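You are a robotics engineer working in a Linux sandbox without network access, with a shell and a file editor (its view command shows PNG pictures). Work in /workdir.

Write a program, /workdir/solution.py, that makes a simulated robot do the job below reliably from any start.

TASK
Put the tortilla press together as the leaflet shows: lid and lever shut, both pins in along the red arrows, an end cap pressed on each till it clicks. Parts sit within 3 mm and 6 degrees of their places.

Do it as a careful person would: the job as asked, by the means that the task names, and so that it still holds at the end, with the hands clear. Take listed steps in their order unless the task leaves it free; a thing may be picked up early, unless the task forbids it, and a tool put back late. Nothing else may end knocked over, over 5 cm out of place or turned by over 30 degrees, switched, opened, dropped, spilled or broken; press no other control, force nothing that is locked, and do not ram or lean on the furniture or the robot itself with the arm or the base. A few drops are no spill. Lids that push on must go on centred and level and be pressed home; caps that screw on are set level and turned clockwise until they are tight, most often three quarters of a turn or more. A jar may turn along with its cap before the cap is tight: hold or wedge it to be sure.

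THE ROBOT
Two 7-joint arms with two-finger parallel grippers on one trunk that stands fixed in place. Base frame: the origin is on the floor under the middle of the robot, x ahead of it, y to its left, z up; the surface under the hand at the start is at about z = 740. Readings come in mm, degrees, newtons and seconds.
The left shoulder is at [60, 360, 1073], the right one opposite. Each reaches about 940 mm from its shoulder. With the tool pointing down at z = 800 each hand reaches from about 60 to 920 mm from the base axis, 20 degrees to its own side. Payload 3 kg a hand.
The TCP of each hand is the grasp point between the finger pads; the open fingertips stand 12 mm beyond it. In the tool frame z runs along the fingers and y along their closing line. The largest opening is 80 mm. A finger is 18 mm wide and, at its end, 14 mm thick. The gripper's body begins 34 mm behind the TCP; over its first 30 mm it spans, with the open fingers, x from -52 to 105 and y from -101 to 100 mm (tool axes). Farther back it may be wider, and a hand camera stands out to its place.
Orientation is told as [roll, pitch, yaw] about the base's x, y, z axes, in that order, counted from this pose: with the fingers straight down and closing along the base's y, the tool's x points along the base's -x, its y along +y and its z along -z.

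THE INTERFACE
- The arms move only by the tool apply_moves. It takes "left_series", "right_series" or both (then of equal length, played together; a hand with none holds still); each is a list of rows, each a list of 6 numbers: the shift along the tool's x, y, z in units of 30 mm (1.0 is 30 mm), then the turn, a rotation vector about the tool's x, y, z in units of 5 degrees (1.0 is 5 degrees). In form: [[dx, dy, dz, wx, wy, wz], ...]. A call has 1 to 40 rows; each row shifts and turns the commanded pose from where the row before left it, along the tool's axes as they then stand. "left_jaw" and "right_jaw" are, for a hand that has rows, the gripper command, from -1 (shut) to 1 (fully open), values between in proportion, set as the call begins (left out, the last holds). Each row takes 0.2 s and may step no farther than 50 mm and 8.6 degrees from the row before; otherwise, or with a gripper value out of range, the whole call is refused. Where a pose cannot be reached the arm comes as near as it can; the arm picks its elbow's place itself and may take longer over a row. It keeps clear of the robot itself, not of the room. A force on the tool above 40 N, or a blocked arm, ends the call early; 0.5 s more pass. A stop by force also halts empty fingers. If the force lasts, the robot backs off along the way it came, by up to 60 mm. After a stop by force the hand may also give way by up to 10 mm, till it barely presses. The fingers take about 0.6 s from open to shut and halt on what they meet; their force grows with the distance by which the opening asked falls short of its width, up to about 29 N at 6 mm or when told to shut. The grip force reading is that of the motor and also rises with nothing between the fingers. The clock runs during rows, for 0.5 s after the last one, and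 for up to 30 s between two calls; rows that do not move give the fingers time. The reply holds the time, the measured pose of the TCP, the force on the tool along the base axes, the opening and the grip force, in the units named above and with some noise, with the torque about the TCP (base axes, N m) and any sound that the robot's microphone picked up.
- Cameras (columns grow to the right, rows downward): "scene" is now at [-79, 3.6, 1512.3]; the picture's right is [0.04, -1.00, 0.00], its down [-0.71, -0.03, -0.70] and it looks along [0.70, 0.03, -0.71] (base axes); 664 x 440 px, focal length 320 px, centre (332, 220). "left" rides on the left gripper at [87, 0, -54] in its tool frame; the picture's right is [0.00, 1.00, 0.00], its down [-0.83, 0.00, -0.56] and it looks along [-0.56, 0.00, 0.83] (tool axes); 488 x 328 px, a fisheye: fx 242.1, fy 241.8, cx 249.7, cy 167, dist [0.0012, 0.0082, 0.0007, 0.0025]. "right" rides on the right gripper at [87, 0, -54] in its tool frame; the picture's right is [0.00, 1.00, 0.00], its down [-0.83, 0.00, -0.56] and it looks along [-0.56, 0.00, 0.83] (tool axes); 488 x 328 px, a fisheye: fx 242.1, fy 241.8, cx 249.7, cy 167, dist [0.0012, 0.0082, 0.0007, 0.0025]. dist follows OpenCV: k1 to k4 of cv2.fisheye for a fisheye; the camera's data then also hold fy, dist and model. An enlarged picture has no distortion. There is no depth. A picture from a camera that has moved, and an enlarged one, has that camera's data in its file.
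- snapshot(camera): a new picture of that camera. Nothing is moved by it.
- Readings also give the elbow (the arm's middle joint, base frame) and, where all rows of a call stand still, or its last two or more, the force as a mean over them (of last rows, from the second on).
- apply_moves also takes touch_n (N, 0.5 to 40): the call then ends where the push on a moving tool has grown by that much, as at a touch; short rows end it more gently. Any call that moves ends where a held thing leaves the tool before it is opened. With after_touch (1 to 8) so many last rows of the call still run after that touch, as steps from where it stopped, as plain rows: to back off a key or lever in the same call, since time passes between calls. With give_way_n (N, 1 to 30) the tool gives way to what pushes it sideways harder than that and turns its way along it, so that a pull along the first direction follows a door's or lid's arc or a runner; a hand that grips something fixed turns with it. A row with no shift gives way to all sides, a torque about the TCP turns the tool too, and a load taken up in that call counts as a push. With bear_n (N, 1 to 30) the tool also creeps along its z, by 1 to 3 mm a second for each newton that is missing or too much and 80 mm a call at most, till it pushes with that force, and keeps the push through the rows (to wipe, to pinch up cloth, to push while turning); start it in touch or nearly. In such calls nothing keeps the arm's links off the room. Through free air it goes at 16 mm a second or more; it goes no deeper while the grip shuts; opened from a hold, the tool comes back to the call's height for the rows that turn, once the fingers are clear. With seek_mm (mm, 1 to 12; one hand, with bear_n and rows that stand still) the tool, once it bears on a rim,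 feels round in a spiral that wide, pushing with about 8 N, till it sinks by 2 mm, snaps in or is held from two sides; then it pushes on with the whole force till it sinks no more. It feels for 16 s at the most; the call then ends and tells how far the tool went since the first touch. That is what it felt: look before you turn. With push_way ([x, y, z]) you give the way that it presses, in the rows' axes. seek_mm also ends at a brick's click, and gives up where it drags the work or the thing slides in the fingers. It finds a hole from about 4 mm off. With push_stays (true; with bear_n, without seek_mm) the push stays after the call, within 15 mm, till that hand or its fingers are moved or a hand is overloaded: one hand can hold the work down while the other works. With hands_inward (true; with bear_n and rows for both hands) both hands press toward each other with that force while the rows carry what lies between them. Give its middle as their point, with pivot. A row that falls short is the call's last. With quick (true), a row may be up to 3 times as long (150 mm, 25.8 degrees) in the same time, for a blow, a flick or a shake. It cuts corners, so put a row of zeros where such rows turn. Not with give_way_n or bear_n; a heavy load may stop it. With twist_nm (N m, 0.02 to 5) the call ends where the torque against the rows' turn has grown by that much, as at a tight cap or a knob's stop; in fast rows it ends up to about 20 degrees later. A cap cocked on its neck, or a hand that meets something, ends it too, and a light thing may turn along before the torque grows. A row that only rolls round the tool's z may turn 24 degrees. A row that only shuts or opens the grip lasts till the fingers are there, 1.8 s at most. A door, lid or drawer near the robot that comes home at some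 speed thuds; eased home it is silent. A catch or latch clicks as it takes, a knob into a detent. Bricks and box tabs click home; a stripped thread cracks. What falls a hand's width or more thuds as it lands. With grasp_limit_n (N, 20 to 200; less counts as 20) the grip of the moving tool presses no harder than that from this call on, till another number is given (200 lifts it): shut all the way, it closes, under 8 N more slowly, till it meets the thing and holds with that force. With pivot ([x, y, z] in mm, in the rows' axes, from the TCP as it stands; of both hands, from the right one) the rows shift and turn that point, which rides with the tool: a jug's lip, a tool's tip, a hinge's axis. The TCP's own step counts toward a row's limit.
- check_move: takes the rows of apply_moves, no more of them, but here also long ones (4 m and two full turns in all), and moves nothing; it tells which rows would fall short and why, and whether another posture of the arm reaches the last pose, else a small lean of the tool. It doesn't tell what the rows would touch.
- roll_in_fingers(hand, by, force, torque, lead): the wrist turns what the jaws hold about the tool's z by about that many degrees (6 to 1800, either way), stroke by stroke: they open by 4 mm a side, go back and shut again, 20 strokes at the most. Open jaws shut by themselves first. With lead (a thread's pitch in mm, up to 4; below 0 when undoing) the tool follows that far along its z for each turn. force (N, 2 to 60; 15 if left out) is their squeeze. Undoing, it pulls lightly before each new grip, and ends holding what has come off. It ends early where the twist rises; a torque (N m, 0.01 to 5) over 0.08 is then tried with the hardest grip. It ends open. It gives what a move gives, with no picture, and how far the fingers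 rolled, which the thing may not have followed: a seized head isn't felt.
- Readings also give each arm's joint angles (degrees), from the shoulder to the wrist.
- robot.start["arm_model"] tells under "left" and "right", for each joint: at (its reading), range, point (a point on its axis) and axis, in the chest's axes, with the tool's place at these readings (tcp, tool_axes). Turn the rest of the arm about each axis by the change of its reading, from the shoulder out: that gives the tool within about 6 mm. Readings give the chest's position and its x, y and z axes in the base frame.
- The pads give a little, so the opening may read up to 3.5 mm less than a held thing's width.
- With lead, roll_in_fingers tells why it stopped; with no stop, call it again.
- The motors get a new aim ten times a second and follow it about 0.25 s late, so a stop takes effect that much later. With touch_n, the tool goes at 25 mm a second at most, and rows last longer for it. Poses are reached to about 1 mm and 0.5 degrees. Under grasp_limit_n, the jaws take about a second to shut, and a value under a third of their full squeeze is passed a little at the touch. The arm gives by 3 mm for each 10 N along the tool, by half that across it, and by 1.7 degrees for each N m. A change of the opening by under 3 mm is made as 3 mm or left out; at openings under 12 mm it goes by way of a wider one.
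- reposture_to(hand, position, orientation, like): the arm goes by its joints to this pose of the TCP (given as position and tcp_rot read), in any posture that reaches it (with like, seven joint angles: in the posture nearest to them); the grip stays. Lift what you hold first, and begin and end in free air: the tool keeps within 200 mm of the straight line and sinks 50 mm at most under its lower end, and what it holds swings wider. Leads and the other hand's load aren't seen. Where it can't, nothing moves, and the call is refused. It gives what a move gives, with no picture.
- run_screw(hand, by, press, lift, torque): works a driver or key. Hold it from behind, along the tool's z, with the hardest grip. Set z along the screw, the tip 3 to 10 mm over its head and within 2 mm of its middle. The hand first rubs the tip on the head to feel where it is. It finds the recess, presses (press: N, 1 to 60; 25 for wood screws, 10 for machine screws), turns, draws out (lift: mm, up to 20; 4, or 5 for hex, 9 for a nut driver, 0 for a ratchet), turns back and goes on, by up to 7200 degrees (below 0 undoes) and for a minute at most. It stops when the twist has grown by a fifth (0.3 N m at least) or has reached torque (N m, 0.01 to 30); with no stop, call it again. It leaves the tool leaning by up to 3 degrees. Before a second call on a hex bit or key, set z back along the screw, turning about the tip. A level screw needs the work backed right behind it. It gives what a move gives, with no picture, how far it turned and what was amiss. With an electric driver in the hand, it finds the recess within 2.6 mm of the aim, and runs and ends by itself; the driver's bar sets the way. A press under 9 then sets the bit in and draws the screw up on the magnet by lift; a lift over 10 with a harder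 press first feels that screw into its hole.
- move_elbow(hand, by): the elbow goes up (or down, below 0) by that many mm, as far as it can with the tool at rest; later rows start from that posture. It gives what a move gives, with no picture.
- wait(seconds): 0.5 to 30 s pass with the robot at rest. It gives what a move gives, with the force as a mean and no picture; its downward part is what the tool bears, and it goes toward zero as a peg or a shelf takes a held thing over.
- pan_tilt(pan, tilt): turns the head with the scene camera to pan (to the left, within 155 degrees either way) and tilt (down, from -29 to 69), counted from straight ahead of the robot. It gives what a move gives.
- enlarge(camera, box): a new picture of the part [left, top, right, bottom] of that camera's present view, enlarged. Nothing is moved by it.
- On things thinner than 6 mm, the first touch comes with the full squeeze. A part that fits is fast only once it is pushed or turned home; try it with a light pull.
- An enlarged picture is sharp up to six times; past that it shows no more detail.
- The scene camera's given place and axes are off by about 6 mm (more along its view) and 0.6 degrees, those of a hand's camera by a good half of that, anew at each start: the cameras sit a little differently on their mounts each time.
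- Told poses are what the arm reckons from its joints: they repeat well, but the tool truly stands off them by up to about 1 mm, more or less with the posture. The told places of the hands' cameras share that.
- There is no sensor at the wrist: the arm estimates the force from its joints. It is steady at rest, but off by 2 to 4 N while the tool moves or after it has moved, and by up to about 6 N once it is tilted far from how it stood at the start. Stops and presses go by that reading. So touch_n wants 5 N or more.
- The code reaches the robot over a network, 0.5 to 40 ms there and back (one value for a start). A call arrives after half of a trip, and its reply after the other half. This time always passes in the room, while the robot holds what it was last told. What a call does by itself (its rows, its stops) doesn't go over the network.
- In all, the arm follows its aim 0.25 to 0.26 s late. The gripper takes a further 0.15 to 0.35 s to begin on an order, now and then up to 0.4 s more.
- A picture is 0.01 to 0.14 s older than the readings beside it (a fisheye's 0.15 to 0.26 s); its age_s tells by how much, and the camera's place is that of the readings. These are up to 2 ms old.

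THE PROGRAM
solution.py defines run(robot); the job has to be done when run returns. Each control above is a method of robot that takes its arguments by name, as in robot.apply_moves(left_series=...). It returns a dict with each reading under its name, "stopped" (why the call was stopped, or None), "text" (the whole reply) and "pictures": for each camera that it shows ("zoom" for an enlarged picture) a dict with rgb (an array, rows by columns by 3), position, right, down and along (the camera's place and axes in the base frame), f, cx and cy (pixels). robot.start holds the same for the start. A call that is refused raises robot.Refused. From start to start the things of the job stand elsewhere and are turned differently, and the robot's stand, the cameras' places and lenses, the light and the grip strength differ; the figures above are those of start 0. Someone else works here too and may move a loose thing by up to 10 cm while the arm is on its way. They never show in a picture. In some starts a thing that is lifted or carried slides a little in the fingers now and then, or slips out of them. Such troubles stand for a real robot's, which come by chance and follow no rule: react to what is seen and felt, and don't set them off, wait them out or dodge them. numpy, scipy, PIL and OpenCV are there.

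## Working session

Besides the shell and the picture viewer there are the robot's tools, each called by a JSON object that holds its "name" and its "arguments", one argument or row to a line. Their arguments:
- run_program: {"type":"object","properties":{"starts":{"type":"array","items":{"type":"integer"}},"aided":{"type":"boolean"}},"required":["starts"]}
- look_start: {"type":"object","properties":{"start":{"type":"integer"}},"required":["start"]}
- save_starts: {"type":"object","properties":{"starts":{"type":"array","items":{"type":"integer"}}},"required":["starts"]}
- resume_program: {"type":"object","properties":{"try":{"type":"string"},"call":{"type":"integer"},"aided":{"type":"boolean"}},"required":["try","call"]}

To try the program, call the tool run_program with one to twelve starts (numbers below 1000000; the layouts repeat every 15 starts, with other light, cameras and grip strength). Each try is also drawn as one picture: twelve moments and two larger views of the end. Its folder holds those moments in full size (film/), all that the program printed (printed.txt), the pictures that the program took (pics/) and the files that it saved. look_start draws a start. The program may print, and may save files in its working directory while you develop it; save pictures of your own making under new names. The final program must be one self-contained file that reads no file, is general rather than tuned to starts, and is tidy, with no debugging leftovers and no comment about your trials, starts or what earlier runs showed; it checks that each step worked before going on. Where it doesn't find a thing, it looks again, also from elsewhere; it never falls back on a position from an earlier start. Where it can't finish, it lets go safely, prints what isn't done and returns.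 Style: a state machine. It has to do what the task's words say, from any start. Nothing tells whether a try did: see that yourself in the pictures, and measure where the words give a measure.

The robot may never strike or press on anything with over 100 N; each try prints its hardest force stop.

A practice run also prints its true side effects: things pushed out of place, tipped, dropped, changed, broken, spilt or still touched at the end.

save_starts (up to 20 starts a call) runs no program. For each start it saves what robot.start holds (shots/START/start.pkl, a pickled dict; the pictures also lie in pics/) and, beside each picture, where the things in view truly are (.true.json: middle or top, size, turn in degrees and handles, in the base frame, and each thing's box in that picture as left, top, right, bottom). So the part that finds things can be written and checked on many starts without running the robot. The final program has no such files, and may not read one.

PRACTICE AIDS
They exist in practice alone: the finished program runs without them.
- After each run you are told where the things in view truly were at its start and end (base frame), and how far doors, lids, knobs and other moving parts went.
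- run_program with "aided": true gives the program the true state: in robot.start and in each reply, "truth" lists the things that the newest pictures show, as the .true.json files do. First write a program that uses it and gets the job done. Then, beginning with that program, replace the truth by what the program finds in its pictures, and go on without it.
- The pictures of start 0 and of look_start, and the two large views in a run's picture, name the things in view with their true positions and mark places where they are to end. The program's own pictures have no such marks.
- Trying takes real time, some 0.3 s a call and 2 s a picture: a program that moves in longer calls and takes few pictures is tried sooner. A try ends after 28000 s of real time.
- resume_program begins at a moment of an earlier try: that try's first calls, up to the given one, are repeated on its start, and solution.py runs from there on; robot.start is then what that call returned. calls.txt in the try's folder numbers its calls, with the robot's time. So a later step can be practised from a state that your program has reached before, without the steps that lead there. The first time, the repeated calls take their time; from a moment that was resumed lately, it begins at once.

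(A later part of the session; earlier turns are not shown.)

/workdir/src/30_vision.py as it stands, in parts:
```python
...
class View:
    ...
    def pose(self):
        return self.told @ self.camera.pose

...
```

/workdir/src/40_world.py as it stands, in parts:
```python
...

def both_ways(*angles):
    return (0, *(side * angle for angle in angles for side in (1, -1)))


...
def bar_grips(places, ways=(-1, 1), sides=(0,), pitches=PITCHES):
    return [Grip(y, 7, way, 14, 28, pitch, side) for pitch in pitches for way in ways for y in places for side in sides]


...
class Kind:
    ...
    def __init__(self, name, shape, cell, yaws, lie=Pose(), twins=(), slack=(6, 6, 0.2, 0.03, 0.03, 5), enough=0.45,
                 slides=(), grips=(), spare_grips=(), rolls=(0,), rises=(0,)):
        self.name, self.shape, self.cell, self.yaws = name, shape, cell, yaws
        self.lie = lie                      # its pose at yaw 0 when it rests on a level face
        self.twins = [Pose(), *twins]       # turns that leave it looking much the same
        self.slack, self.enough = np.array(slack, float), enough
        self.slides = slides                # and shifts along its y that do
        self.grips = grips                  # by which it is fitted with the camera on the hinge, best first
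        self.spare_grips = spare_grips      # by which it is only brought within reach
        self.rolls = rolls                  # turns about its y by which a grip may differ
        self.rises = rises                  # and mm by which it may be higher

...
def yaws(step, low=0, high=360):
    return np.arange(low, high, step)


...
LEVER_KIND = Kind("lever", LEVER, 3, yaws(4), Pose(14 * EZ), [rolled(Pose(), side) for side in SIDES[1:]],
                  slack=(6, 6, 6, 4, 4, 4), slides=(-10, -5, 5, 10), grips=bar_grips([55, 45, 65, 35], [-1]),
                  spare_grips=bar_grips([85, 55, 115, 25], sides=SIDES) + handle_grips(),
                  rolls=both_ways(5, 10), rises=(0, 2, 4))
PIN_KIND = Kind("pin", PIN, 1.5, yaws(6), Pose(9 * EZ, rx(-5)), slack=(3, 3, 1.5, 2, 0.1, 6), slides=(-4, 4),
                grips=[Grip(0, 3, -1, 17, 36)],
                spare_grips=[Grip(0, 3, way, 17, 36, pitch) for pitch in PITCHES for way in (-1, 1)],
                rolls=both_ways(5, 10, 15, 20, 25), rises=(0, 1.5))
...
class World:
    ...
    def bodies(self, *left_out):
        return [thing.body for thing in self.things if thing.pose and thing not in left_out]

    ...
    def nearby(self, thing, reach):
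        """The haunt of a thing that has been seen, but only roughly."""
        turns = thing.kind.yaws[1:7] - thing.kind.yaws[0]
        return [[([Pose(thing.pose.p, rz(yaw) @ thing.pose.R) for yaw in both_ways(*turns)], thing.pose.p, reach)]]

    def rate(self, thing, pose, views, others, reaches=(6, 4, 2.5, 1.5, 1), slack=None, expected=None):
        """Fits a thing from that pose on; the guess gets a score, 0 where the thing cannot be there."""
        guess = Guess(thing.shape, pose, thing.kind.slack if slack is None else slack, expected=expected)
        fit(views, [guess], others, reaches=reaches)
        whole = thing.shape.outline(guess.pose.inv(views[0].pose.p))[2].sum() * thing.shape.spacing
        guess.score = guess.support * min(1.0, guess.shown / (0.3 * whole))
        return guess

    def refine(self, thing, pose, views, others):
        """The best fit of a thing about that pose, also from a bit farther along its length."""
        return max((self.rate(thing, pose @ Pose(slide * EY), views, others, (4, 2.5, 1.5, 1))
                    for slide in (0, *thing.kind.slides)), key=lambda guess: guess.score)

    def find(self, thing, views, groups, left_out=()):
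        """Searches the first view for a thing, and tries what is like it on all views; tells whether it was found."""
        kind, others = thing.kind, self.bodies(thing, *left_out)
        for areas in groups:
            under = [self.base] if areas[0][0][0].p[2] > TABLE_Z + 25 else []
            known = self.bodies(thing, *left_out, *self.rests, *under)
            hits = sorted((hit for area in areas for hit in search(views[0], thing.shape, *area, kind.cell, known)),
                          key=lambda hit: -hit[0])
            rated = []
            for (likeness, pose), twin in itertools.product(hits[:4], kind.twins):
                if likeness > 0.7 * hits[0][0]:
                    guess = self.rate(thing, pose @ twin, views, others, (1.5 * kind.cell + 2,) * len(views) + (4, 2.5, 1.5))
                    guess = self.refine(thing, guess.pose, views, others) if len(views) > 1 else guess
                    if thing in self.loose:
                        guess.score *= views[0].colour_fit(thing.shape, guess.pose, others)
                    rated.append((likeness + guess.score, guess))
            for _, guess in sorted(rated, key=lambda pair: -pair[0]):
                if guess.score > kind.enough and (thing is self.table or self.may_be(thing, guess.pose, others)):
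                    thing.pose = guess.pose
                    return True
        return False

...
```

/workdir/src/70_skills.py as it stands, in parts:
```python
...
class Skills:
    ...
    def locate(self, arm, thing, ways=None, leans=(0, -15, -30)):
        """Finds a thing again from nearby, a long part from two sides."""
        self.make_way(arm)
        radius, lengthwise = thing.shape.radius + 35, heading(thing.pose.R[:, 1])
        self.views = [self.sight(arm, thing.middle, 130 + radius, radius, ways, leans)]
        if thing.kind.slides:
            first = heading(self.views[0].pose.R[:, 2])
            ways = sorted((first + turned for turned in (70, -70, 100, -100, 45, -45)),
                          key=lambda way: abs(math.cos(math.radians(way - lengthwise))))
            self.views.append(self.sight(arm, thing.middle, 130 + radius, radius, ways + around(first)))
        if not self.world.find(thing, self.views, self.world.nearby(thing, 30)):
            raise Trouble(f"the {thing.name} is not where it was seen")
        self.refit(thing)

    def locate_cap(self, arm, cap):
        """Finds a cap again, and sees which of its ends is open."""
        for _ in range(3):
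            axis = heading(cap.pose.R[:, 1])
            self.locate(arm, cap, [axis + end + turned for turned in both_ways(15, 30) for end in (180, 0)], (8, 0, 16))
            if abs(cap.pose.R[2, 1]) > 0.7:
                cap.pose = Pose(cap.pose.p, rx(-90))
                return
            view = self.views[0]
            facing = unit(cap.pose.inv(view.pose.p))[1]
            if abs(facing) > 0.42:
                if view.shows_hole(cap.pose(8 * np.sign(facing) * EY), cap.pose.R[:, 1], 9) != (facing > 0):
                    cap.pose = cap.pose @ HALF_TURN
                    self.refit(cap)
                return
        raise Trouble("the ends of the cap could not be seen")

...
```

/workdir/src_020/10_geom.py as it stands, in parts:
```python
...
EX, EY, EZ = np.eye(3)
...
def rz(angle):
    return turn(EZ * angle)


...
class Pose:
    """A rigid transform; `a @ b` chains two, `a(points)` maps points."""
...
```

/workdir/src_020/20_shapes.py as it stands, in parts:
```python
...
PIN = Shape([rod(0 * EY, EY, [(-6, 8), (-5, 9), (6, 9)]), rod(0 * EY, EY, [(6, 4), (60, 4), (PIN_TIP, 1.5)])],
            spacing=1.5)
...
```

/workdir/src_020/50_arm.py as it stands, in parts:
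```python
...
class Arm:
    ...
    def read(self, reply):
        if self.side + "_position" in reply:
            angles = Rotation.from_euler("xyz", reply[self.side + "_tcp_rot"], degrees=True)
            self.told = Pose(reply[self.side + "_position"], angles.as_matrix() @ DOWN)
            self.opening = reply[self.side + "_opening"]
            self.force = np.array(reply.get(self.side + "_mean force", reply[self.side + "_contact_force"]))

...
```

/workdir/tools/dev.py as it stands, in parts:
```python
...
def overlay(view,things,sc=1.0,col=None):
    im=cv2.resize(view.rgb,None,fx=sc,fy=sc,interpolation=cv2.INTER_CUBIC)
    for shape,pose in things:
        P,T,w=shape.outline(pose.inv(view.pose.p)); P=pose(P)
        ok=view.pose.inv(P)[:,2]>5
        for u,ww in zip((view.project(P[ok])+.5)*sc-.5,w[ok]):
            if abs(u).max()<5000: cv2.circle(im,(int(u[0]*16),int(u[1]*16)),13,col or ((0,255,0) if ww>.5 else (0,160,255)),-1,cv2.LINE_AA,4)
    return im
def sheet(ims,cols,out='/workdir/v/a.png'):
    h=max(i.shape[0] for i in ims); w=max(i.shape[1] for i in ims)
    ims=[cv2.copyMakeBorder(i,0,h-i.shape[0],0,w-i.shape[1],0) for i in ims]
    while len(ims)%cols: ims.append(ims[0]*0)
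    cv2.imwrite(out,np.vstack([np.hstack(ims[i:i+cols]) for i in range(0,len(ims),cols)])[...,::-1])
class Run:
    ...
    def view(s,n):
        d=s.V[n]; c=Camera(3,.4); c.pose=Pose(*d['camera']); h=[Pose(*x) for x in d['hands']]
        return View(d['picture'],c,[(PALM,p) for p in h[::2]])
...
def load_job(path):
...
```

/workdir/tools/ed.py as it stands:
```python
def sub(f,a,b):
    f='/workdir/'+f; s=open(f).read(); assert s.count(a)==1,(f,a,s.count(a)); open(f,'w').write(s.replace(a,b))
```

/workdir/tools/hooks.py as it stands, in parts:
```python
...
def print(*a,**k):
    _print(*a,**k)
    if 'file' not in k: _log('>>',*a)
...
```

```bash
cd /workdir && cat src/80_job.py; cat tools/hooks.py tools/opts.py tools/build.sh
```

```text
# ---------------------------------------------------------------- the state machine

MOST_SETBACKS = 7


class Job(Skills):
    """Each state is a method that returns the next state, or None at the end."""

    def __init__(self, robot):
        super().__init__(robot)
        self.calibrated = self.corrected = False
        self.checked = False        # whether the present hinge has been looked at since anything happened to it
        self.searched = False       # whether the hands have searched the table since the last survey
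        self.placed_for = None      # the step for which the base was last slid into place
        self.part = self.seating = None
        self.presses, self.clicked = 0, False
        self.setbacks = 0

    @property
    def step(self):
        return STEPS[self.world.done]

    def run(self):
        state = self.survey
        while state and self.setbacks <= MOST_SETBACKS:
            try:
                state = state()
            except Trouble as trouble:
                state = self.setback(trouble, self.recover)
        self.finish()
        left = [step.name for step in STEPS[self.world.done:]]
        print("Not done: " + ", ".join(left) + "." if left else "The press is put together.")

    def setback(self, reason, state):
        print(f"Setback: {reason}.")
        self.setbacks += 1
        return state

    def holder(self, thing):
        return next((arm for arm in self.arms.values() if arm.load and arm.load.thing is thing), None)

    def missing(self):
        return [thing for thing in (self.world.base, *self.world.loose) if thing.pose is None and not self.holder(thing)]

    def unaccounted(self):
        """A part for the present step that is near its seat or has not been found, if there is one."""
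        seat = self.world.base.pose @ self.step.seat
        near = [part for part in self.world.parts(self.step.kind) if norm(part.middle - seat(part.shape.middle)) < 60]
        return next(iter(near + [part for part in self.missing() if part.kind is self.step.kind]), None)

    def survey(self):
        """Finds all things with the scene camera."""
        world = self.world
        for arm in self.arms.values():
            arm.travel(arm.park)
        view = self.rig.overview()
        if self.calibrated and not self.corrected:
            self.correct_scene_camera(view)
            self.corrected = True
        if not world.find(world.table, [view], world.haunts(world.table)) and world.table.pose is None:
            raise Trouble("the table was not found")
        things = [thing for thing in world.things if not self.holder(thing)]
        for thing in things:
            thing.pose = None
        for thing in things:
            world.find(thing, [view], world.haunts(thing))
        self.checked = self.searched = False
        return self.calibrate if world.base.pose else self.look_around

    def look_around(self):
        """Searches the table with the hands' cameras for what the scene camera did not find."""
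        world = self.world
        for y, x in itertools.product((90, 270, 450, -90, -270, -450), (90, 270)):
            point = np.array([world.table.pose.p[0] + x, world.table.pose.p[1] + y, TABLE_Z])
            arm = self.arm_near(point)
            if self.missing():
                self.make_way(arm)
                view = self.sight(arm, point, 330, 200)
                for thing in self.missing():
                    world.find(thing, [view], [[(lies, point, 100) for lies, _, _ in areas[:2]]
                                             for areas in world.haunts(thing)])
        self.searched = True
        if world.base.pose is None:
            raise Trouble("the base was not found")
        return self.calibrate

    def calibrate(self):
        if self.calibrated:
            return self.resume
        for arm in self.arms.values():
            self.calibrate_camera(arm)
        self.calibrated = True
        return self.survey

    def resume(self):
        """Goes on after a survey, with the part in the hand if there is one."""
        world = self.world
        arm = next((arm for arm in self.arms.values() if arm.load), None)
        self.locate(arm.other if arm else self.arm_near(world.base.middle), world.base)
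        if arm is None:
            return self.plan
        arm.load.tries += 1
        if arm.load.tries > 1 or self.planner.hinge_cost(world.base.pose, world.done, 2) == math.inf:
            return self.put_aside
        return self.carry_on

    def carry_on(self):
        """Leads to the state that fits the part in the hand, if that can be done with the present grip."""
        arm = self.holder(self.part)
        self.seating = self.planner.present_seatings(self.part).get((arm, arm.load.grip))
        if self.seating is None:
            return self.put_aside
        self.make_way(arm)
        return {PIN_KIND: self.insert_pin, CAP_KIND: self.put_cap}.get(self.step.kind, self.set_down)

    def put_aside(self):
        """Lays the part in the hand on the table, to take it anew."""
        arm = self.holder(self.part)
        self.lay(arm, self.planner.free_place(arm))
        return self.setback(f"the {self.part.name} has to be taken anew", self.plan)

    def plan(self):
        """Chooses what comes next."""
        world, planner = self.world, self.planner
        if not world.loose:
            return self.centre
        if not self.checked and (world.done % 3 or self.unaccounted()):
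            return self.check
        if self.missing() and not self.searched:
            return self.look_around
        cost = planner.hinge_cost(world.base.pose, world.done, 2)
        awkward = cost > 25 or planner.blocks(world.base.pose)
        if cost == math.inf or (awkward and world.done % 3 == 0 and self.placed_for != world.done):
            return self.move_base
        parts = world.parts(self.step.kind)
        if not parts:
            raise Trouble(f"no {self.step.kind.name} was found")
        self.part = next((part for part in parts if planner.fetching(part)), parts[0])
        return self.fetch

    def move_base(self):
        """Slides the base, with its weight partly taken off, to where both hands can work on the present hinge."""
        world, base = self.world, self.world.base
        sliding = self.planner.sliding()
        again, self.placed_for = self.placed_for == world.done, world.done
        if sliding is None:
            raise Trouble("there is no place for the base where the hands can work")
        picking, track = sliding
        arm = picking.arm
        self.take(picking)
        tools = [arm.pose] + [pose @ arm.load.place.inv for pose in track]
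        arm.follow([tool.shifted(5 * EZ) for tool in tools])
        arm.feel(tools[-1], 12)
        self.let_go(arm)
        self.back_off(arm)
        self.locate(arm, base)
        self.checked = False
        return self.setback("the base had to be moved again", self.plan) if again else self.plan

    def fetch(self):
        """Takes the part so that it can be fitted, or else leads to a state that makes this possible."""
        world, part, step = self.world, self.part, self.step
        picking = self.planner.fetching(part)
        arm = picking.arm if picking else self.arm_near(part.middle)
        if not step.small:
            self.locate(arm, world.base)
        (self.locate_cap if step.kind is CAP_KIND else self.locate)(arm, part)
        picking = self.planner.fetching(part)
        if picking is None:
            overturned = step.kind is LEVER_KIND and part.pose.R[2, 2] < 0.7
            return self.hand_over if overturned and self.planner.handover(part) else self.ferry
        self.take(picking)
        self.lift(picking.arm)
        return self.carry_on

    def hand_over(self):
        """Turns a lever that lies on its side upright, by passing it from one hand to the other."""
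        picking, pose, grip = self.planner.handover(self.part)
        giver, taker, lever = picking.arm, picking.arm.other, self.part
        self.take(picking)
        self.lift(giver)
        giver.travel(pose @ giver.load.place.inv)
        giver.settle(pose @ giver.load.place.inv)
        self.views = [giver.look(giver.pose.p, 120)]
        self.see_load(giver, self.views[0])
        lever.pose = giver.pose @ giver.load.place
        taker.jaws(44)
        taker.travel(backed(lever.pose @ grip.pose, 110))
        for back in (45, 0):
            self.views.append(taker.look(lever.middle, 120))
            self.refit(lever)
            if taker.feel(backed(lever.pose @ grip.pose, back)):
                raise Trouble("the hands could not pass the lever")
        taker.settle(lever.pose @ grip.pose)
        self.grip(taker, lever, taker.pose.inv @ lever.pose, grip)
        giver.load = None
        giver.jaws(44)
        giver.move(backed(giver.pose, 110), 10)
        giver.move(giver.pose.shifted(120 * giver.sign * EY))
        return self.carry_on

    def ferry(self):
        """Lays a part that is out of reach, or lies awkwardly, where it can be fetched."""
        ferrying = self.planner.ferrying(self.part)
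        if ferrying is None:
            raise Trouble(f"the {self.part.name} is out of reach")
        picking, pose = ferrying
        self.take(picking)
        self.lift(picking.arm)
        self.lay(picking.arm, pose)
        return self.setback(f"the {self.part.name} had to be laid down elsewhere first", self.plan)

    def set_down(self):
        """Lowers the lid or the lever, with its knuckle between the ears."""
        step, seating, arm = self.step, self.seating, self.seating.arm
        self.bring(seating, step)
        for aside in (0, 0, 1.2, -1.2):
            seat = seating.seat.shifted(aside * EX)
            self.line_up(arm, step, seat.shifted(step.out))
            arm.feel(self.world.base.pose @ seat.shifted(-2 * EZ) @ arm.load.place.inv)
            if self.short_of(arm, step) < 2:
                self.let_go(arm)
                self.back_off(arm)
                return self.check
            arm.move(self.world.base.pose @ seat.shifted(step.out) @ arm.load.place.inv, 5)
        raise Trouble(f"the {step.name} does not go between the ears")

    def insert_pin(self):
        """Slides the pin in along the red arrow, as far as the fingers can hold it."""
        step, seating, arm = self.step, self.seating, self.seating.arm
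        way = unit(step.out)
        self.bring(seating, step)
        for _ in range(3):
            self.line_up(arm, step, seating.seat.shifted(step.out))
            for short in (42, seating.short):
                arm.feel(self.world.base.pose @ seating.seat.shifted(short * way) @ arm.load.place.inv, 7)
                self.look_at_work(arm, step)
                if self.short_of(arm, step) > short + 4:
                    break
            else:
                self.let_go(arm, 28)
                self.back_off(arm)
                return self.push_pin
            arm.shift(self.world.base.pose.R @ way * (norm(step.out) - self.short_of(arm, step)), 4)
        raise Trouble("the pin does not go in")

    def push_pin(self):
        """Pushes the pin home with the fingertips."""
        world, step = self.world, self.step
        out = step.offsets(world.base.pose.inv @ self.part.pose)[0]
        arm = self.set_fingertips(world.done, BACKING, out, world.bodies(world.base, self.part))
        self.part.pose = world.base.pose @ step.seat
        self.withdraw(arm, step)
        return self.check

    def put_cap(self):
        """Slides the cap onto the pin and presses it till it clicks, while the other hand backs the pin's head."""
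        world, step, seating, arm = self.world, self.step, self.seating, self.seating.arm
        self.bring(seating, step)
        self.set_fingertips(world.done - 1, BACKING, 4, world.bodies(world.base))
        self.line_up(arm, step, seating.seat.shifted(step.out))
        arm.feel(world.base.pose @ seating.seat @ arm.load.place.inv, 10)
        if self.short_of(arm, step) > 6:
            arm.shift(world.base.pose.R @ unit(step.out) * 14, 4)
            raise Trouble("the cap does not go onto the pin")
        self.presses, self.clicked = 1, self.press_together()
        self.let_go(arm, 26)
        self.withdraw(arm.other, STEPS[world.done - 1])
        self.withdraw(arm, step)
        return self.check

    def press_cap(self):
        """Presses a cap that is on its pin, but has not clicked, with the fingertips."""
        world, step = self.world, self.step
        others = world.bodies(world.base, self.part)
        backer = self.set_fingertips(world.done - 1, BACKING, 12, others)
        presser = self.set_fingertips(world.done, PRESSING, 12, others)
        self.presses, self.clicked = self.presses + 1, self.press_together() or self.clicked
        self.withdraw(backer, STEPS[world.done - 1])
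        self.withdraw(presser, step)
        return self.check

    def check(self):
        """Looks whether the present part is in its seat, or else the one before it still is, and leads on accordingly."""
        world = self.world
        views = self.view_press(self.step)
        self.checked = True
        self.part = self.unaccounted()
        while self.part is None or not self.find_seated(self.step, self.part, views):
            if self.part:
                self.setback(f"the {self.step.name} is not in its seat", None)
            if world.done % 3 == 0:
                return self.plan
            self.part = world.count_out()
        step = self.step
        out, aside, angle = step.offsets(world.base.pose.inv @ self.part.pose)
        fault = f"the {step.name} is {out:.1f} mm out, {aside:.1f} mm aside and {angle:.1f} degrees off"
        if step.kind is PIN_KIND and out > 2.5:
            return self.setback(fault, self.push_pin)
        if step.kind is CAP_KIND and (out > 2 or not (self.clicked or self.presses > 2)):
            return self.setback(fault if self.clicked else "the cap has not clicked", self.press_cap)
        if not step.small and (out > 2.5 or aside > 2.5 or angle > 4.5):
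            return self.setback(fault, self.plan)
        world.count_in(self.part)
        self.presses, self.clicked = 0, False
        return self.plan

    def centre(self):
        """Centres lid and lever, which have play on their pins, by shutting the fingers on both."""
        world, aim = self.world, 0.0
        for attempt in range(4):
            poses = self.fit_press(self.view_press(None))
            askew = [(world.base.pose.inv @ pose @ step.seat.inv)(55 * EZ)[0]
                     for step, pose in zip(STEPS, poses) if not step.small]
            aim -= np.mean(askew) if attempt else 0
            picking = next(self.planner.pickings(world.base, centring_grips(aim)), None)
            if max(np.abs(askew)) < 1.4 or attempt == 3 or picking is None:
                break
            self.take(picking)
            self.let_go(picking.arm)
            self.back_off(picking.arm)
        print("The lid lies {:.1f} mm and the lever {:.1f} mm off the middle.".format(*np.abs(askew)))
        return None

    def recover(self):
        """Gets the hands clear without dropping anything, then starts over from a survey."""
        for arm in self.arms.values():
            self.get_clear(arm)
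        return self.survey

    def finish(self):
        """Lays down what the hands still hold, and takes them away."""
        def empty(arm):
            if arm.load:
                self.lay(arm, self.planner.free_place(arm))

        for action, arm in itertools.product((self.get_clear, empty, lambda arm: arm.travel(arm.park)), self.arms.values()):
            try:
                action(arm)
            except Trouble as trouble:
                print(f"Setback: {trouble}.")


def run(robot):
    Job(robot).run()


# ---- dev hooks (not part of the final program)
import time as _t, pickle as _pk, os as _os
_LOG=open('log.txt','w'); _N=[0]; _T0=_t.time(); _JOB=[None]
_TR={}
def _log(*a): print('%5.0f'%(_t.time()-_T0),*a,file=_LOG,flush=True)
def _overlay(view,things):
    im=view.rgb.copy()
    for shape,pose in things:
        P,T,w=shape.outline(pose.inv(view.pose.p)); P=pose(P); ok=view.shows(P)
        for u,ww in zip(view.project(P[ok]),w[ok]): cv2.circle(im,(int(u[0]*16),int(u[1]*16)),13,(0,255,0) if ww>.5 else (0,160,255),-1,cv2.LINE_AA,4)
    return im
_VIEWS=[]
_view_init=View.__init__
def _vi(self,picture,camera,hands=()):
    _view_init(self,picture,camera,hands); self.n=len(_VIEWS); self.last={}; self.picture=picture; _VIEWS.append(self)
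View.__init__=_vi
_fit=fit
def _name(shape):
    for k in ('BASE','LID','LEVER','PIN','CAP','PIN_REST','CAP_REST','LEVER_REST','TABLE','LEAFLET'):
        if globals()[k] is shape: return k
    return 'PRESS' if len(shape.solids)>10 else 'pads'
def fit(views,guesses,blockers=(),cameras=(),reaches=(6,4,2.5,1.5,1)):
    before=[g.pose for g in guesses]
    _fit(views,guesses,blockers,cameras,reaches)
    for g in guesses:
        for v in g.views or views:
            v.last.setdefault(_name(g.shape),[]).append((g.support,g.shape,g.pose))
    if views[0].camera is not _JOB[0].rig.scene:
        _log('   fit v%s'%[v.n for v in views],' '.join('%s %.2f %dmm d(%.1f,%.1f)'%(_name(g.shape),g.support,g.shown,*b.gap(g.pose)) for g,b in zip(guesses,before)))
def _wrap(cls,name,after=None):
    f=getattr(cls,name)
    def g(self,*a,**k):
        if after is None: _log(name.upper(),'done',self.world.done,'call',_N[0]); _save(self,name)
        r=f(self,*a,**k)
        if after: after(self,r,*a,**k)
        return r
    g.__name__=name; setattr(cls,name,g)
for _n in 'survey look_around calibrate resume plan move_base fetch put_aside hand_over ferry set_down insert_pin push_pin put_cap press_cap check centre recover finish'.split(): _wrap(Job,_n)
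_wrap(Arm,'feel',lambda s,r,goal,*a: _log('  feel',s.side,goal,'touch' if r else '','e',np.round(s.pose.p-goal.p,1),'F',s.force))
_wrap(Arm,'travel',lambda s,r,goal: goal is s.park or _log('  travel',s.side,goal,'e',np.round(s.pose.p-goal.p,1)))
_wrap(Arm,'jaws',lambda s,r,o: _log('  jaws',s.side,o,s.opening))
_wrap(Skills,'see_load',lambda s,r,arm,v: _log('  load',arm.load.grip.pose.inv.inv@arm.load.place))
_wrap(Skills,'find_seated',lambda s,r,step,part,v: _log('  seated',step.name,r,part.pose and (s.world.base.pose.inv@part.pose),part.pose and np.round(step.offsets(s.world.base.pose.inv@part.pose),1)))
_wrap(Skills,'fit_press',lambda s,r,*a: _log('  press',s.world.base.pose,_err(s.world.base,s.world.base.pose),*[s.world.base.pose.inv@p for p in r[::3]]))
_wrap(Skills,'see_ears',lambda s,r,*a: _log('  ears',np.round((s.anchor.inv@s.world.base.pose).p,1)))
_TRUTH={}
def _err(thing,pose):
    c=[t for k,t in _TRUTH.items() if k[0].endswith(thing.name)]
    if not c or pose is None: return ''
    m=pose(thing.kind.shape.middle); t=min(c,key=lambda t:norm(np.array(t['centre'])-m))
    return 'truth-est %s'%np.round(np.array(t['centre'])-m,1)
_wrap(Skills,'refit',lambda s,r,thing: thing is s.world.base or _log('  at',thing.name,thing.pose,_err(thing,thing.pose)))
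_call=Rig.call
def _c(self,control,**a):
    t=_t.time(); r=_call(self,control,**a); _N[0]+=1; e=_TR.setdefault(control,[0,0]); e[0]+=1; e[1]+=_t.time()-t
    if r.get('truth') and control in ('enlarge','snapshot'):
        for n in {t['name'] for t in r['truth']}:
            for k in [k for k in _TRUTH if k[0]==n]: del _TRUTH[k]
        for i,t in enumerate(r['truth']): _TRUTH[t['name'],i]=t
    odd={k:str(v)[:70] for k,v in r.items() if not k.startswith(('left_','right_','left joints','right joints','stopped in','chest','head','text','truth','pictures','clock')) and v}
    if odd: _log('  !',odd)
    if 'left_series' in a and 'right_series' in a: _log('  both',*[(x.pose.p.round(1),x.force,x.opening) for x in self.arms.values()])
    return r
Rig.call=_c
_print=print
def print(*a,**k):
    _print(*a,**k)
    if 'file' not in k: _log('>>',*a)
def _statics(job):
    d={'robot':job.rig.robot}
    for k,v in globals().items():
        if isinstance(v,(Kind,Shape,type)) and not k.startswith('_'): d[k]=v
        if isinstance(v,Kind):
            for i,g in enumerate([*v.grips,*v.spare_grips]): d[k,i]=g
    for i in range(1,7): d['press',i]=press_shape(i)
    return d
def _save(job,name):
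    ids={id(v):k for k,v in _statics(job).items()}
    class P(_pk.Pickler):
        def persistent_id(s,o): return ids.get(id(o))
    _os.makedirs('states',exist_ok=True)
    with open('states/%d_%s.pkl'%(_N[0],name),'wb') as f: P(f).dump({k:v for k,v in job.__dict__.items() if k!='survey'})
def _restore(job):
    d=_statics(job)
    class U(_pk.Unpickler):
        def persistent_load(s,k): return d[k]
    job.__dict__.update(U(open('/workdir/runs/'+RESTORE,'rb')).load()); job.setbacks=0
    n,name=RESTORE.split('/')[-1][:-4].split('_',1); _N[0]=int(n)
    def first(): del job.survey; return getattr(job,name)()
    job.survey=first
_RNG=[]
_follow=Arm.follow
def _f(self,poses,**o):
    if self.load and DROPS and self.load.thing.name==DROPS[0] and len(poses)>12 and not o:
        DROPS.pop(0); k=int(_RNG[0].integers(3,len(poses)-1)); _follow(self,poses[:k]); _log('  DROP',self.load.thing.name,self.pose)
        self.rig.call('apply_moves',**{self.side+'_series':rows_through([self.pose,*poses[k:k+4]]),self.side+'_jaw':-0.25}); self.jaws(0)
    return _follow(self,poses,**o)
Arm.follow=_f
def run(robot):
    job=_JOB[0]=Job(robot)
    _RNG.append(np.random.default_rng(int(abs(robot.start['left_position'][0]*1000))+SEED))
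    if RESTORE: _restore(job)
    try: job.run()
    finally:
        _os.makedirs('views',exist_ok=True)
        for v in _VIEWS:
            th=[]
            for k,l in v.last.items(): th+=[(s,p) for _,s,p in ([l[-1]] if v.camera is not job.rig.scene else sorted(l,key=lambda x:-x[0])[:1])]
            cv2.imwrite('views/%d.jpg'%v.n,_overlay(v,th)[...,::-1],[1,92])
        _pk.dump([dict(picture=v.picture,camera=(v.camera.pose.p,v.camera.pose.R),hands=[(p.p,p.R) for _,p in v.hands],last={k:[(a,p.p,p.R) for a,_,p in l] for k,l in v.last.items()}) for v in _VIEWS],open('views.pkl','wb'))
        _log('END calls',_N[0],{k:(n,round(t)) for k,(n,t) in _TR.items()})
RESTORE=None; DROPS=[]; SEED=0
#!/bin/bash
cd /workdir; cat src/*.py > solution.py; [ "$1" = final ] || cat tools/opts.py tools/hooks.py $@ >> solution.py; python3 -c "exec(open('solution.py').read())" && wc -l solution.py
```

```bash
cd /workdir && cat tools/ed.py && python3 - <<'E'
import sys; sys.path.insert(0,'tools')
from ed import sub
sub('src/40_world.py','''                 slides=(), grips=()''','''                 nudges=(), grips=()''')
sub('src/40_world.py','''        self.slides = slides                # and shifts along its y that do''','''        self.nudges = nudges                # and small moves that do''')
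sub('src/40_world.py','''slack=(6, 6, 6, 4, 4, 4), slides=(-10, -5, 5, 10), grips=bar_grips([55, 45, 65, 35], [-1]),''','''slack=(6, 6, 6, 4, 4, 4), nudges=[Pose(by * EY) for by in (-10, -5, 5, 10)],
                  grips=bar_grips([55, 45, 65, 35], [-1]),''')
sub('src/40_world.py','''slack=(3, 3, 1.5, 2, 0.1, 6), slides=(-4, 4),
''','''slack=(3, 3, 1.5, 2, 0.1, 6),
                nudges=[Pose(4 * EY), Pose(-4 * EY), Pose(R=rz(4)), Pose(R=rz(-4))],
''')
sub('src/40_world.py','''        """The best fit of a thing about that pose, also from a bit farther along its length."""
        return max((self.rate(thing, pose @ Pose(slide * EY), views, others, (4, 2.5, 1.5, 1))
                    for slide in (0, *thing.kind.slides)), key=lambda guess: guess.score)''','''        """The best fit of a thing from that pose on and from some beside it."""
        return max((self.rate(thing, pose @ nudge, views, others, (4, 2.5, 1.5, 1))
                    for nudge in (Pose(), *thing.kind.nudges)), key=lambda guess: guess.score)''')
sub('src/40_world.py','''        turns = thing.kind.yaws[1:7] - thing.kind.yaws[0]
        return [[([Pose(thing.pose.p, rz(yaw) @ thing.pose.R) for yaw in both_ways(*turns)], thing.pose.p, reach)]]''','''        turns = thing.kind.yaws[1:7] - thing.kind.yaws[0]
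        axes = np.eye(3) if stands(thing.pose) else thing.pose.R
        return [[([Pose(thing.pose.p, rz(yaw) @ axes) for yaw in both_ways(*turns)], thing.pose.p, reach)]]''')
sub('src/40_world.py','''                    rated.append((likeness + guess.score, guess))''','''                    rated.append((likeness + guess.score - 0.05 * stands(guess.pose), guess))''')
sub('src/40_world.py','''def both_ways(''','''def stands(pose):
    return abs(pose.R[2, 1]) > 0.7


def both_ways(''')
sub('src/70_skills.py','if thing.kind.slides:','if thing.kind.nudges:')
sub('src/70_skills.py','if abs(cap.pose.R[2, 1]) > 0.7:','if stands(cap.pose):')
E
cat tools/dev.py; cat > exp/t20.py <<'E'
exec(open('tools/dev.py').read())
r=Run('022_start6')
vs=[r.view(n) for n in (68,69)]
print([ (k,len(l)) for k,l in r.data[69]['last'].items()] if hasattr(r,'data') else dir(r))
E
python3 exp/t20.py; grep -n "v\[6[6-9]\|v\[7[0-2]" runs/022_start6/log.txt | head -40
```

```text
def sub(f,a,b):
    f='/workdir/'+f; s=open(f).read(); assert s.count(a)==1,(f,a,s.count(a)); open(f,'w').write(s.replace(a,b))
import pickle,glob,time,sys,os
for f in sorted(glob.glob('/workdir/src/*.py')):
    if os.path.basename(f)[:2]<=os.environ.get('UPTO','99'): exec(compile(open(f).read(),f,'exec'))
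def overlay(view,things,sc=1.0,col=None):
    im=cv2.resize(view.rgb,None,fx=sc,fy=sc,interpolation=cv2.INTER_CUBIC)
    for shape,pose in things:
        P,T,w=shape.outline(pose.inv(view.pose.p)); P=pose(P)
        ok=view.pose.inv(P)[:,2]>5
        for u,ww in zip((view.project(P[ok])+.5)*sc-.5,w[ok]):
            if abs(u).max()<5000: cv2.circle(im,(int(u[0]*16),int(u[1]*16)),13,col or ((0,255,0) if ww>.5 else (0,160,255)),-1,cv2.LINE_AA,4)
    return im
def sheet(ims,cols,out='/workdir/v/a.png'):
    h=max(i.shape[0] for i in ims); w=max(i.shape[1] for i in ims)
    ims=[cv2.copyMakeBorder(i,0,h-i.shape[0],0,w-i.shape[1],0) for i in ims]
    while len(ims)%cols: ims.append(ims[0]*0)
    cv2.imwrite(out,np.vstack([np.hstack(ims[i:i+cols]) for i in range(0,len(ims),cols)])[...,::-1])
class Run:
    def __init__(s,name): s.V=pickle.load(open(glob.glob('/workdir/runs/%s/views.pkl'%name)[0],'rb'))
    def view(s,n):
        d=s.V[n]; c=Camera(3,.4); c.pose=Pose(*d['camera']); h=[Pose(*x) for x in d['hands']]
        return View(d['picture'],c,[(PALM,p) for p in h[::2]])
    def last(s,n,k):
        _,p,R=s.V[n]['last'][k][-1]; return Pose(p,R)
def load_job(path):
    class R_: pass
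    d={'robot':R_()}
    for k,v in list(globals().items()):
        if isinstance(v,(Kind,Shape,type)) and not k.startswith('_'): d[k]=v
        if isinstance(v,Kind):
            for i,g in enumerate([*v.grips,*v.spare_grips]): d[k,i]=g
    for i in range(1,7): d['press',i]=press_shape(i)
    class U(pickle.Unpickler):
        def persistent_load(s,k): return d[k]
    j=Job.__new__(Job); j.__dict__.update(U(open('/workdir/runs/'+path,'rb')).load()); return j
['V', '__class__', '__delattr__', '__dict__', '__dir__', '__doc__', '__eq__', '__firstlineno__', '__format__', '__ge__', '__getattribute__', '__getstate__', '__gt__', '__hash__', '__init__', '__init_subclass__', '__le__', '__lt__', '__module__', '__ne__', '__new__', '__reduce__', '__reduce_ex__', '__repr__', '__setattr__', '__sizeof__', '__static_attributes__', '__str__', '__subclasshook__', '__weakref__', 'last', 'view']
455:  600    fit v[66, 67] BASE 0.71 1803mm d(0.6,0.1) LID 0.77 1317mm d(0.3,0.4) PIN 0.62 127mm d(0.4,0.0) CAP 0.00 0mm d(0.0,0.0) LEVER 0.60 972mm d(1.2,0.6)
456:  600    fit v[66, 67] BASE 0.71 1832mm d(0.2,0.0) LID 0.75 1320mm d(0.5,0.4) PIN 0.63 124mm d(0.5,0.1) CAP 0.00 0mm d(0.7,0.1) LEVER 0.60 971mm d(0.3,0.3)
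463:  609    fit v[68, 69] PIN 0.55 414mm d(1.1,1.4)
464:  609    fit v[68, 69] PIN 0.55 414mm d(0.5,0.1)
465:  609    fit v[68, 69] PIN 0.55 414mm d(3.9,0.2)
466:  609    fit v[68, 69] PIN 0.55 414mm d(4.1,0.2)
467:  609    fit v[68, 69] PIN 0.47 430mm d(1.9,3.9)
468:  609    fit v[68, 69] PIN 0.48 433mm d(0.2,0.7)
469:  609    fit v[68, 69] PIN 0.48 430mm d(4.0,0.7)
470:  609    fit v[68, 69] PIN 0.43 413mm d(5.3,3.2)
471:  609    fit v[68, 69] PIN 0.35 426mm d(5.5,2.6)
472:  609    fit v[68, 69] PIN 0.35 426mm d(2.7,2.4)
473:  609    fit v[68, 69] PIN 0.34 432mm d(3.6,2.0)
474:  609    fit v[68, 69] PIN 0.35 401mm d(2.8,5.0)
475:  610    fit v[68, 69] PIN 0.55 414mm d(0.0,0.1)
476:  610    fit v[68, 69] PIN 0.55 414mm d(4.0,0.2)
477:  610    fit v[68, 69] PIN 0.55 414mm d(4.0,0.1)
478:  610    fit v[69] PIN 0.51 213mm d(0.1,0.3)
485:  631    fit v[72] PRESS 0.77 1917mm d(2.3,0.2)
486:  631    fit v[72] PRESS 0.57 2041mm d(2.4,0.3)
487:  631    fit v[72] BASE 0.80 919mm d(0.3,0.1) LID 0.87 692mm d(0.2,0.5) PIN 0.65 65mm d(0.3,0.0) CAP 0.84 106mm d(0.1,0.0) LEVER 0.73 592mm d(0.2,0.5)
488:  631    fit v[72] BASE 0.80 915mm d(0.1,0.0) LID 0.87 706mm d(0.2,0.0) PIN 0.65 66mm d(0.3,0.1) CAP 0.83 106mm d(0.3,0.1) LEVER 0.73 592mm d(0.3,0.0)
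```

```bash
cd /workdir && ls runs/022_start6/states | sort -n | tr '\n' ' '; sed -n 457,462p runs/022_start6/log.txt; cat > exp/t20.py <<'E'
exec(open('tools/dev.py').read())
r=Run('022_start6')
vs=[r.view(n) for n in (68,69)]
import re
st=sorted(glob.glob('runs/022_start6/states/*_fetch.pkl'),key=lambda s:int(re.findall(r'/(\d+)_f',s)[0]))
for s in st:
    j=load_job(s[5:]); 
    if j.world.done==4: break
print(s,j.part.pose)
ok=j.world.find(j.part,vs,j.world.nearby(j.part,30))
g=j.world.refine(j.part,j.part.pose,vs,j.world.bodies(j.part)); print(ok,g.pose,g.score)
sheet([overlay(v,[(PIN,g.pose)],1.5) for v in vs],2)
E
python3 exp/t20.py
```

```text
0_survey.pkl 10_calibrate.pkl 45_survey.pkl 54_calibrate.pkl 54_resume.pkl 57_move_base.pkl 57_plan.pkl 82_fetch.pkl 82_plan.pkl 102_set_down.pkl 121_check.pkl 127_fetch.pkl 127_plan.pkl 150_insert_pin.pkl 179_push_pin.pkl 192_check.pkl 198_fetch.pkl 198_plan.pkl 222_put_cap.pkl 268_check.pkl 275_fetch.pkl 275_plan.pkl 304_recover.pkl 305_survey.pkl 314_calibrate.pkl 314_resume.pkl 317_fetch.pkl 317_plan.pkl 346_set_down.pkl 376_check.pkl 382_fetch.pkl 382_plan.pkl 388_recover.pkl 388_survey.pkl 397_calibrate.pkl 397_resume.pkl 400_check.pkl 400_plan.pkl 407_fetch.pkl 407_plan.pkl 432_insert_pin.pkl 468_push_pin.pkl 481_check.pkl 487_fetch.pkl 487_plan.pkl 510_put_cap.pkl 554_check.pkl 561_centre.pkl 561_plan.pkl 567_finish.pkl   600   press (721.8, 99.4, 740.3 | 0.0, 0.0, -108.9) truth-est [-1.8 -0.7 -0.3] (0.0, 0.1, 27.9 | -0.0, 0.0, -0.7)
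  600   seated lever True (0.9, -99.9, 61.0 | 0.0, -0.2, 0.6) [0.  1.  0.6]
  600 PLAN done 4 call 382
  600 FETCH done 4 call 382
  604   travel right (785.6, -129.3, 883.6 | -180.0, 0.0, -162.4) e [0.3 0.2 0.5]
  608   travel right (787.4, -108.5, 883.6 | 180.0, 0.0, 152.2) e [ 0.1 -0.5  0.1]
runs/022_start6/states/382_fetch.pkl (815.3, -151.3, 770.0 | -0.2, -0.0, 7.3)
True (814.7, -150.8, 769.9 | 0.3, 0.1, 6.5) 0.7654092842054866
```

```bash
cd /workdir && sed -i 's/^MOST_SETBACKS = 7/MOST_SETBACKS = 10/' src/80_job.py && tools/build.sh
```

```text
2131 solution.py
```

{"name": "run_program", "arguments": {
  "starts": [22,23,24,25,26,28,29,30],
  "aided": true
}}

```text
start 22: the program did not end by itself; ended at 690 s after 455 calls; force stops 0; side effects: none; picture: runs/023_start22/film.png
truly, at the start (base frame, mm): press base middle [691.0, 64.0, 776.0], turned 90.0 degrees; press lid middle [787.0, 381.0, 753.0], turned -63.0 degrees; press lever middle [569.0, -358.0, 756.0], turned 26.0 degrees; hinge pin middle [660.0, -152.0, 770.0], turned 27.0 degrees; hinge pin middle [722.0, -119.0, 770.0], turned 27.0 degrees; end cap middle [610.0, 379.0, 769.0], turned 178.0 degrees; end cap middle [608.0, 319.0, 769.0], turned 178.0 degrees; cap rest middle [610.0, 349.0, 751.0], turned -92.0 degrees; pin rest middle [691.0, -138.0, 755.0], turned -62.0 degrees; lever rest middle [661.0, -312.0, 751.0], turned -112.0 degrees
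truly, at the end (base frame, mm): press base middle [629.0, 113.0, 776.0], turned -99.0 degrees; press lid middle [645.0, 111.0, 781.0], turned -99.0 degrees; press lever middle [631.0, 112.0, 808.0], turned -100.0 degrees; hinge pin middle [532.0, 129.0, 800.0], turned -9.0 degrees; hinge pin middle [727.0, 98.0, 782.0], turned -9.0 degrees; end cap middle [537.0, 162.0, 801.0], turned 171.0 degrees; end cap middle [733.0, 131.0, 782.0], turned 171.0 degrees; cap rest middle [609.0, 349.0, 751.0], turned -91.0 degrees; pin rest middle [691.0, -138.0, 755.0], turned -62.0 degrees; lever rest middle [661.0, -312.0, 751.0], turned -112.0 degrees

start 23: the program ran to its end; ended at 778 s after 512 calls; force stops 0; side effects: none; picture: runs/023_start23/film.png
truly, at the start (base frame, mm): press base middle [708.0, 105.0, 776.0], turned -88.0 degrees; press lid middle [817.0, 413.0, 753.0], turned 65.0 degrees; press lever middle [824.0, -191.0, 756.0], turned 172.0 degrees; hinge pin middle [675.0, -180.0, 770.0], turned 32.0 degrees; hinge pin middle [734.0, -142.0, 770.0], turned 32.0 degrees; end cap middle [612.0, 296.0, 769.0], turned -175.0 degrees; end cap middle [617.0, 237.0, 769.0], turned -175.0 degrees; pin rest middle [705.0, -163.0, 755.0], turned -58.0 degrees; lever rest middle [733.0, -305.0, 751.0], turned -102.0 degrees; cap rest middle [615.0, 267.0, 751.0], turned -85.0 degrees
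truly, at the end (base frame, mm): press base middle [647.0, 96.0, 776.0], turned -99.0 degrees; press lid middle [662.0, 93.0, 781.0], turned -99.0 degrees; press lever middle [648.0, 95.0, 808.0], turned -99.0 degrees; hinge pin middle [549.0, 112.0, 800.0], turned -9.0 degrees; hinge pin middle [745.0, 80.0, 782.0], turned -9.0 degrees; end cap middle [555.0, 144.0, 800.0], turned 171.0 degrees; end cap middle [750.0, 112.0, 782.0], turned 171.0 degrees; cap rest middle [614.0, 266.0, 751.0], turned -85.0 degrees; lever rest middle [733.0, -305.0, 751.0], turned -102.0 degrees
Setback: the lever had to be laid down elsewhere first.
The lid lies 0.0 mm and the lever 0.5 mm off the middle.
The press is put together.

start 24: the program ran to its end; ended at 755 s after 510 calls; force stops 0; side effects: none; picture: runs/023_start24/film.png
truly, at the start (base frame, mm): press base middle [696.0, 95.0, 776.0], turned -59.0 degrees; press lid middle [772.0, 374.0, 753.0], turned 137.0 degrees; press lever middle [874.0, -268.0, 762.0], turned 13.0 degrees; hinge pin middle [668.0, -92.0, 770.0], turned -6.0 degrees; hinge pin middle [737.0, -99.0, 770.0], turned -6.0 degrees; end cap middle [591.0, 343.0, 769.0], turned 176.0 degrees; end cap middle [587.0, 283.0, 769.0], turned 176.0 degrees; cap rest middle [590.0, 313.0, 751.0], turned -94.0 degrees; lever rest middle [809.0, -276.0, 751.0], turned -57.0 degrees; pin rest middle [702.0, -98.0, 755.0], turned -96.0 degrees
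truly, at the end (base frame, mm): press base middle [628.0, 114.0, 776.0], turned -100.0 degrees; press lid middle [644.0, 112.0, 781.0], turned -100.0 degrees; press lever middle [630.0, 114.0, 808.0], turned -100.0 degrees; hinge pin middle [726.0, 98.0, 782.0], turned -10.0 degrees; hinge pin middle [531.0, 131.0, 800.0], turned -10.0 degrees; end cap middle [536.0, 163.0, 800.0], turned 170.0 degrees; end cap middle [732.0, 131.0, 782.0], turned -9.0 degrees; cap rest middle [589.0, 313.0, 751.0], turned -94.0 degrees
The lid lies 0.7 mm and the lever 0.2 mm off the middle.
The press is put together.

start 25: the program did not end by itself; ended at 718 s after 466 calls; force stops 0; side effects: none; picture: runs/023_start25/film.png
truly, at the start (base frame, mm): press base middle [727.0, 59.0, 776.0], turned 88.0 degrees; press lid middle [811.0, 302.0, 753.0], turned -87.0 degrees; press lever middle [712.0, -249.0, 762.0], turned -82.0 degrees; hinge pin middle [654.0, -121.0, 770.0], turned 9.0 degrees; hinge pin middle [723.0, -110.0, 770.0], turned 9.0 degrees; end cap middle [650.0, 334.0, 769.0], turned 161.0 degrees; end cap middle [631.0, 277.0, 769.0], turned 161.0 degrees; cap rest middle [642.0, 305.0, 751.0], turned -109.0 degrees; pin rest middle [689.0, -118.0, 755.0], turned -81.0 degrees; lever rest middle [718.0, -280.0, 751.0], turned -64.0 degrees
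truly, at the end (base frame, mm): press base middle [685.0, 60.0, 776.0], turned -99.0 degrees; press lid middle [701.0, 58.0, 781.0], turned -99.0 degrees; press lever middle [686.0, 60.0, 808.0], turned -100.0 degrees; hinge pin middle [587.0, 76.0, 800.0], turned -9.0 degrees; hinge pin middle [783.0, 45.0, 782.0], turned -9.0 degrees; end cap middle [593.0, 109.0, 800.0], turned -9.0 degrees; end cap middle [788.0, 77.0, 782.0], turned 170.0 degrees; cap rest middle [640.0, 306.0, 751.0], turned -108.0 degrees; pin rest middle [689.0, -118.0, 755.0], turned -81.0 degrees; lever rest middle [718.0, -280.0, 751.0], turned -64.0 degrees

start 26: the program ran to its end; ended at 733 s after 475 calls; force stops 0; side effects: none; picture: runs/023_start26/film.png
truly, at the start (base frame, mm): press base middle [724.0, 104.0, 776.0], turned -101.0 degrees; press lid middle [791.0, 362.0, 753.0], turned 93.0 degrees; press lever middle [789.0, -313.0, 765.0], turned -13.0 degrees; hinge pin middle [712.0, -98.0, 770.0], turned -8.0 degrees; hinge pin middle [782.0, -107.0, 770.0], turned -8.0 degrees; end cap middle [589.0, 351.0, 769.0], turned -178.0 degrees; end cap middle [591.0, 291.0, 769.0], turned -178.0 degrees; cap rest middle [591.0, 321.0, 751.0], turned -88.0 degrees; pin rest middle [746.0, -105.0, 755.0], turned -98.0 degrees; lever rest middle [783.0, -265.0, 751.0], turned -64.0 degrees
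truly, at the end (base frame, mm): press base middle [647.0, 78.0, 776.0], turned -100.0 degrees; press lid middle [662.0, 76.0, 781.0], turned -99.0 degrees; press lever middle [648.0, 79.0, 808.0], turned -100.0 degrees; hinge pin middle [745.0, 62.0, 782.0], turned -10.0 degrees; hinge pin middle [549.0, 95.0, 800.0], turned -10.0 degrees; end cap middle [555.0, 128.0, 800.0], turned 170.0 degrees; end cap middle [750.0, 95.0, 782.0], turned 170.0 degrees; cap rest middle [591.0, 321.0, 751.0], turned -88.0 degrees; yellow tin middle [650.0, -780.0, 749.0], turned -84.0 degrees
The lid lies 0.1 mm and the lever 0.2 mm off the middle.
The press is put together.

start 28: the program ran to its end; ended at 782 s after 504 calls; force stops 0; side effects: none; picture: runs/023_start28/film.png
truly, at the start (base frame, mm): press base middle [756.0, 116.0, 776.0], turned 91.0 degrees; press lid middle [792.0, 332.0, 753.0], turned -120.0 degrees; press lever middle [746.0, -267.0, 762.0], turned 58.0 degrees; hinge pin middle [724.0, -33.0, 770.0], turned -25.0 degrees; hinge pin middle [787.0, -63.0, 770.0], turned -25.0 degrees; end cap middle [589.0, 347.0, 769.0], turned -161.0 degrees; end cap middle [609.0, 290.0, 769.0], turned -161.0 degrees; cap rest middle [600.0, 319.0, 751.0], turned -71.0 degrees; lever rest middle [716.0, -220.0, 751.0], turned -63.0 degrees; pin rest middle [754.0, -50.0, 755.0], turned -115.0 degrees
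truly, at the end (base frame, mm): press base middle [628.0, 134.0, 776.0], turned -120.0 degrees; press lid middle [642.0, 126.0, 781.0], turned -120.0 degrees; press lever middle [629.0, 133.0, 808.0], turned -120.0 degrees; hinge pin middle [714.0, 84.0, 782.0], turned -30.0 degrees; hinge pin middle [543.0, 183.0, 800.0], turned -30.0 degrees; end cap middle [559.0, 212.0, 800.0], turned 150.0 degrees; end cap middle [731.0, 113.0, 782.0], turned -29.0 degrees; cap rest middle [598.0, 318.0, 751.0], turned -70.0 degrees; yellow tin middle [650.0, -730.0, 749.0], turned -84.0 degrees
Setback: the lid had to be laid down elsewhere first.
The lid lies 0.4 mm and the lever 0.1 mm off the middle.
The press is put together.

start 29: the program ran to its end; ended at 762 s after 496 calls; force stops 0; side effects: none; picture: runs/023_start29/film.png
truly, at the start (base frame, mm): press base middle [777.0, 219.0, 776.0], turned -67.0 degrees; press lid middle [786.0, 519.0, 753.0], turned 163.0 degrees; press lever middle [728.0, -235.0, 762.0], turned -152.0 degrees; hinge pin middle [720.0, 36.0, 770.0], turned -2.0 degrees; hinge pin middle [790.0, 34.0, 770.0], turned -2.0 degrees; end cap middle [583.0, 310.0, 769.0], turned 165.0 degrees; end cap middle [567.0, 252.0, 769.0], turned 165.0 degrees; pin rest middle [754.0, 33.0, 755.0], turned -92.0 degrees; lever rest middle [803.0, -174.0, 751.0], turned -70.0 degrees; blue salsa cup middle [319.0, 970.0, 763.0], turned 90.0 degrees; red salsa cup middle [231.0, 970.0, 763.0], turned 90.0 degrees; green salsa cup middle [143.0, 970.0, 763.0], turned 90.0 degrees
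truly, at the end (base frame, mm): press base middle [666.0, 149.0, 776.0], turned -89.0 degrees; press lid middle [681.0, 150.0, 781.0], turned -89.0 degrees; press lever middle [667.0, 150.0, 808.0], turned -90.0 degrees; hinge pin middle [765.0, 151.0, 782.0], turned -179.0 degrees; hinge pin middle [567.0, 149.0, 800.0], turned 1.0 degrees; end cap middle [566.0, 182.0, 800.0], turned -179.0 degrees; end cap middle [764.0, 184.0, 782.0], turned 180.0 degrees; cap rest middle [576.0, 281.0, 751.0], turned -105.0 degrees; yellow tin middle [650.0, -730.0, 749.0], turned -84.0 degrees
Setback: the lever is not where it was seen.
The lid lies 0.3 mm and the lever 0.1 mm off the middle.
The press is put together.

start 30: the program ran to its end; ended at 939 s after 608 calls; force stops 0; side effects: none; picture: runs/023_start30/film.png
truly, at the start (base frame, mm): press base middle [773.0, 83.0, 776.0], turned -74.0 degrees; press lid middle [771.0, 356.0, 753.0], turned -139.0 degrees; press lever middle [582.0, -324.0, 756.0], turned -156.0 degrees; hinge pin middle [781.0, -113.0, 770.0], turned 17.0 degrees; hinge pin middle [847.0, -92.0, 770.0], turned 17.0 degrees; end cap middle [574.0, 327.0, 769.0], turned 169.0 degrees; end cap middle [563.0, 269.0, 769.0], turned 169.0 degrees; cap rest middle [569.0, 298.0, 751.0], turned -101.0 degrees; lever rest middle [667.0, -282.0, 751.0], turned -123.0 degrees; pin rest middle [814.0, -105.0, 755.0], turned -73.0 degrees
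truly, at the end (base frame, mm): press base middle [667.0, 60.0, 776.0], turned -100.0 degrees; press lid middle [682.0, 58.0, 781.0], turned -100.0 degrees; press lever middle [668.0, 60.0, 808.0], turned -100.0 degrees; hinge pin middle [765.0, 44.0, 782.0], turned -10.0 degrees; hinge pin middle [569.0, 77.0, 800.0], turned -10.0 degrees; end cap middle [575.0, 109.0, 800.0], turned 170.0 degrees; end cap middle [770.0, 76.0, 782.0], turned 170.0 degrees; cap rest middle [569.0, 298.0, 751.0], turned -101.0 degrees; lever rest middle [662.0, -283.0, 751.0], turned -125.0 degrees
Setback: the lid had to be laid down elsewhere first.
Setback: the lid slipped out of the left hand.
Setback: the lever slipped out of the right hand.
The lid lies 0.2 mm and the lever 0.6 mm off the middle.
The press is put together.
```

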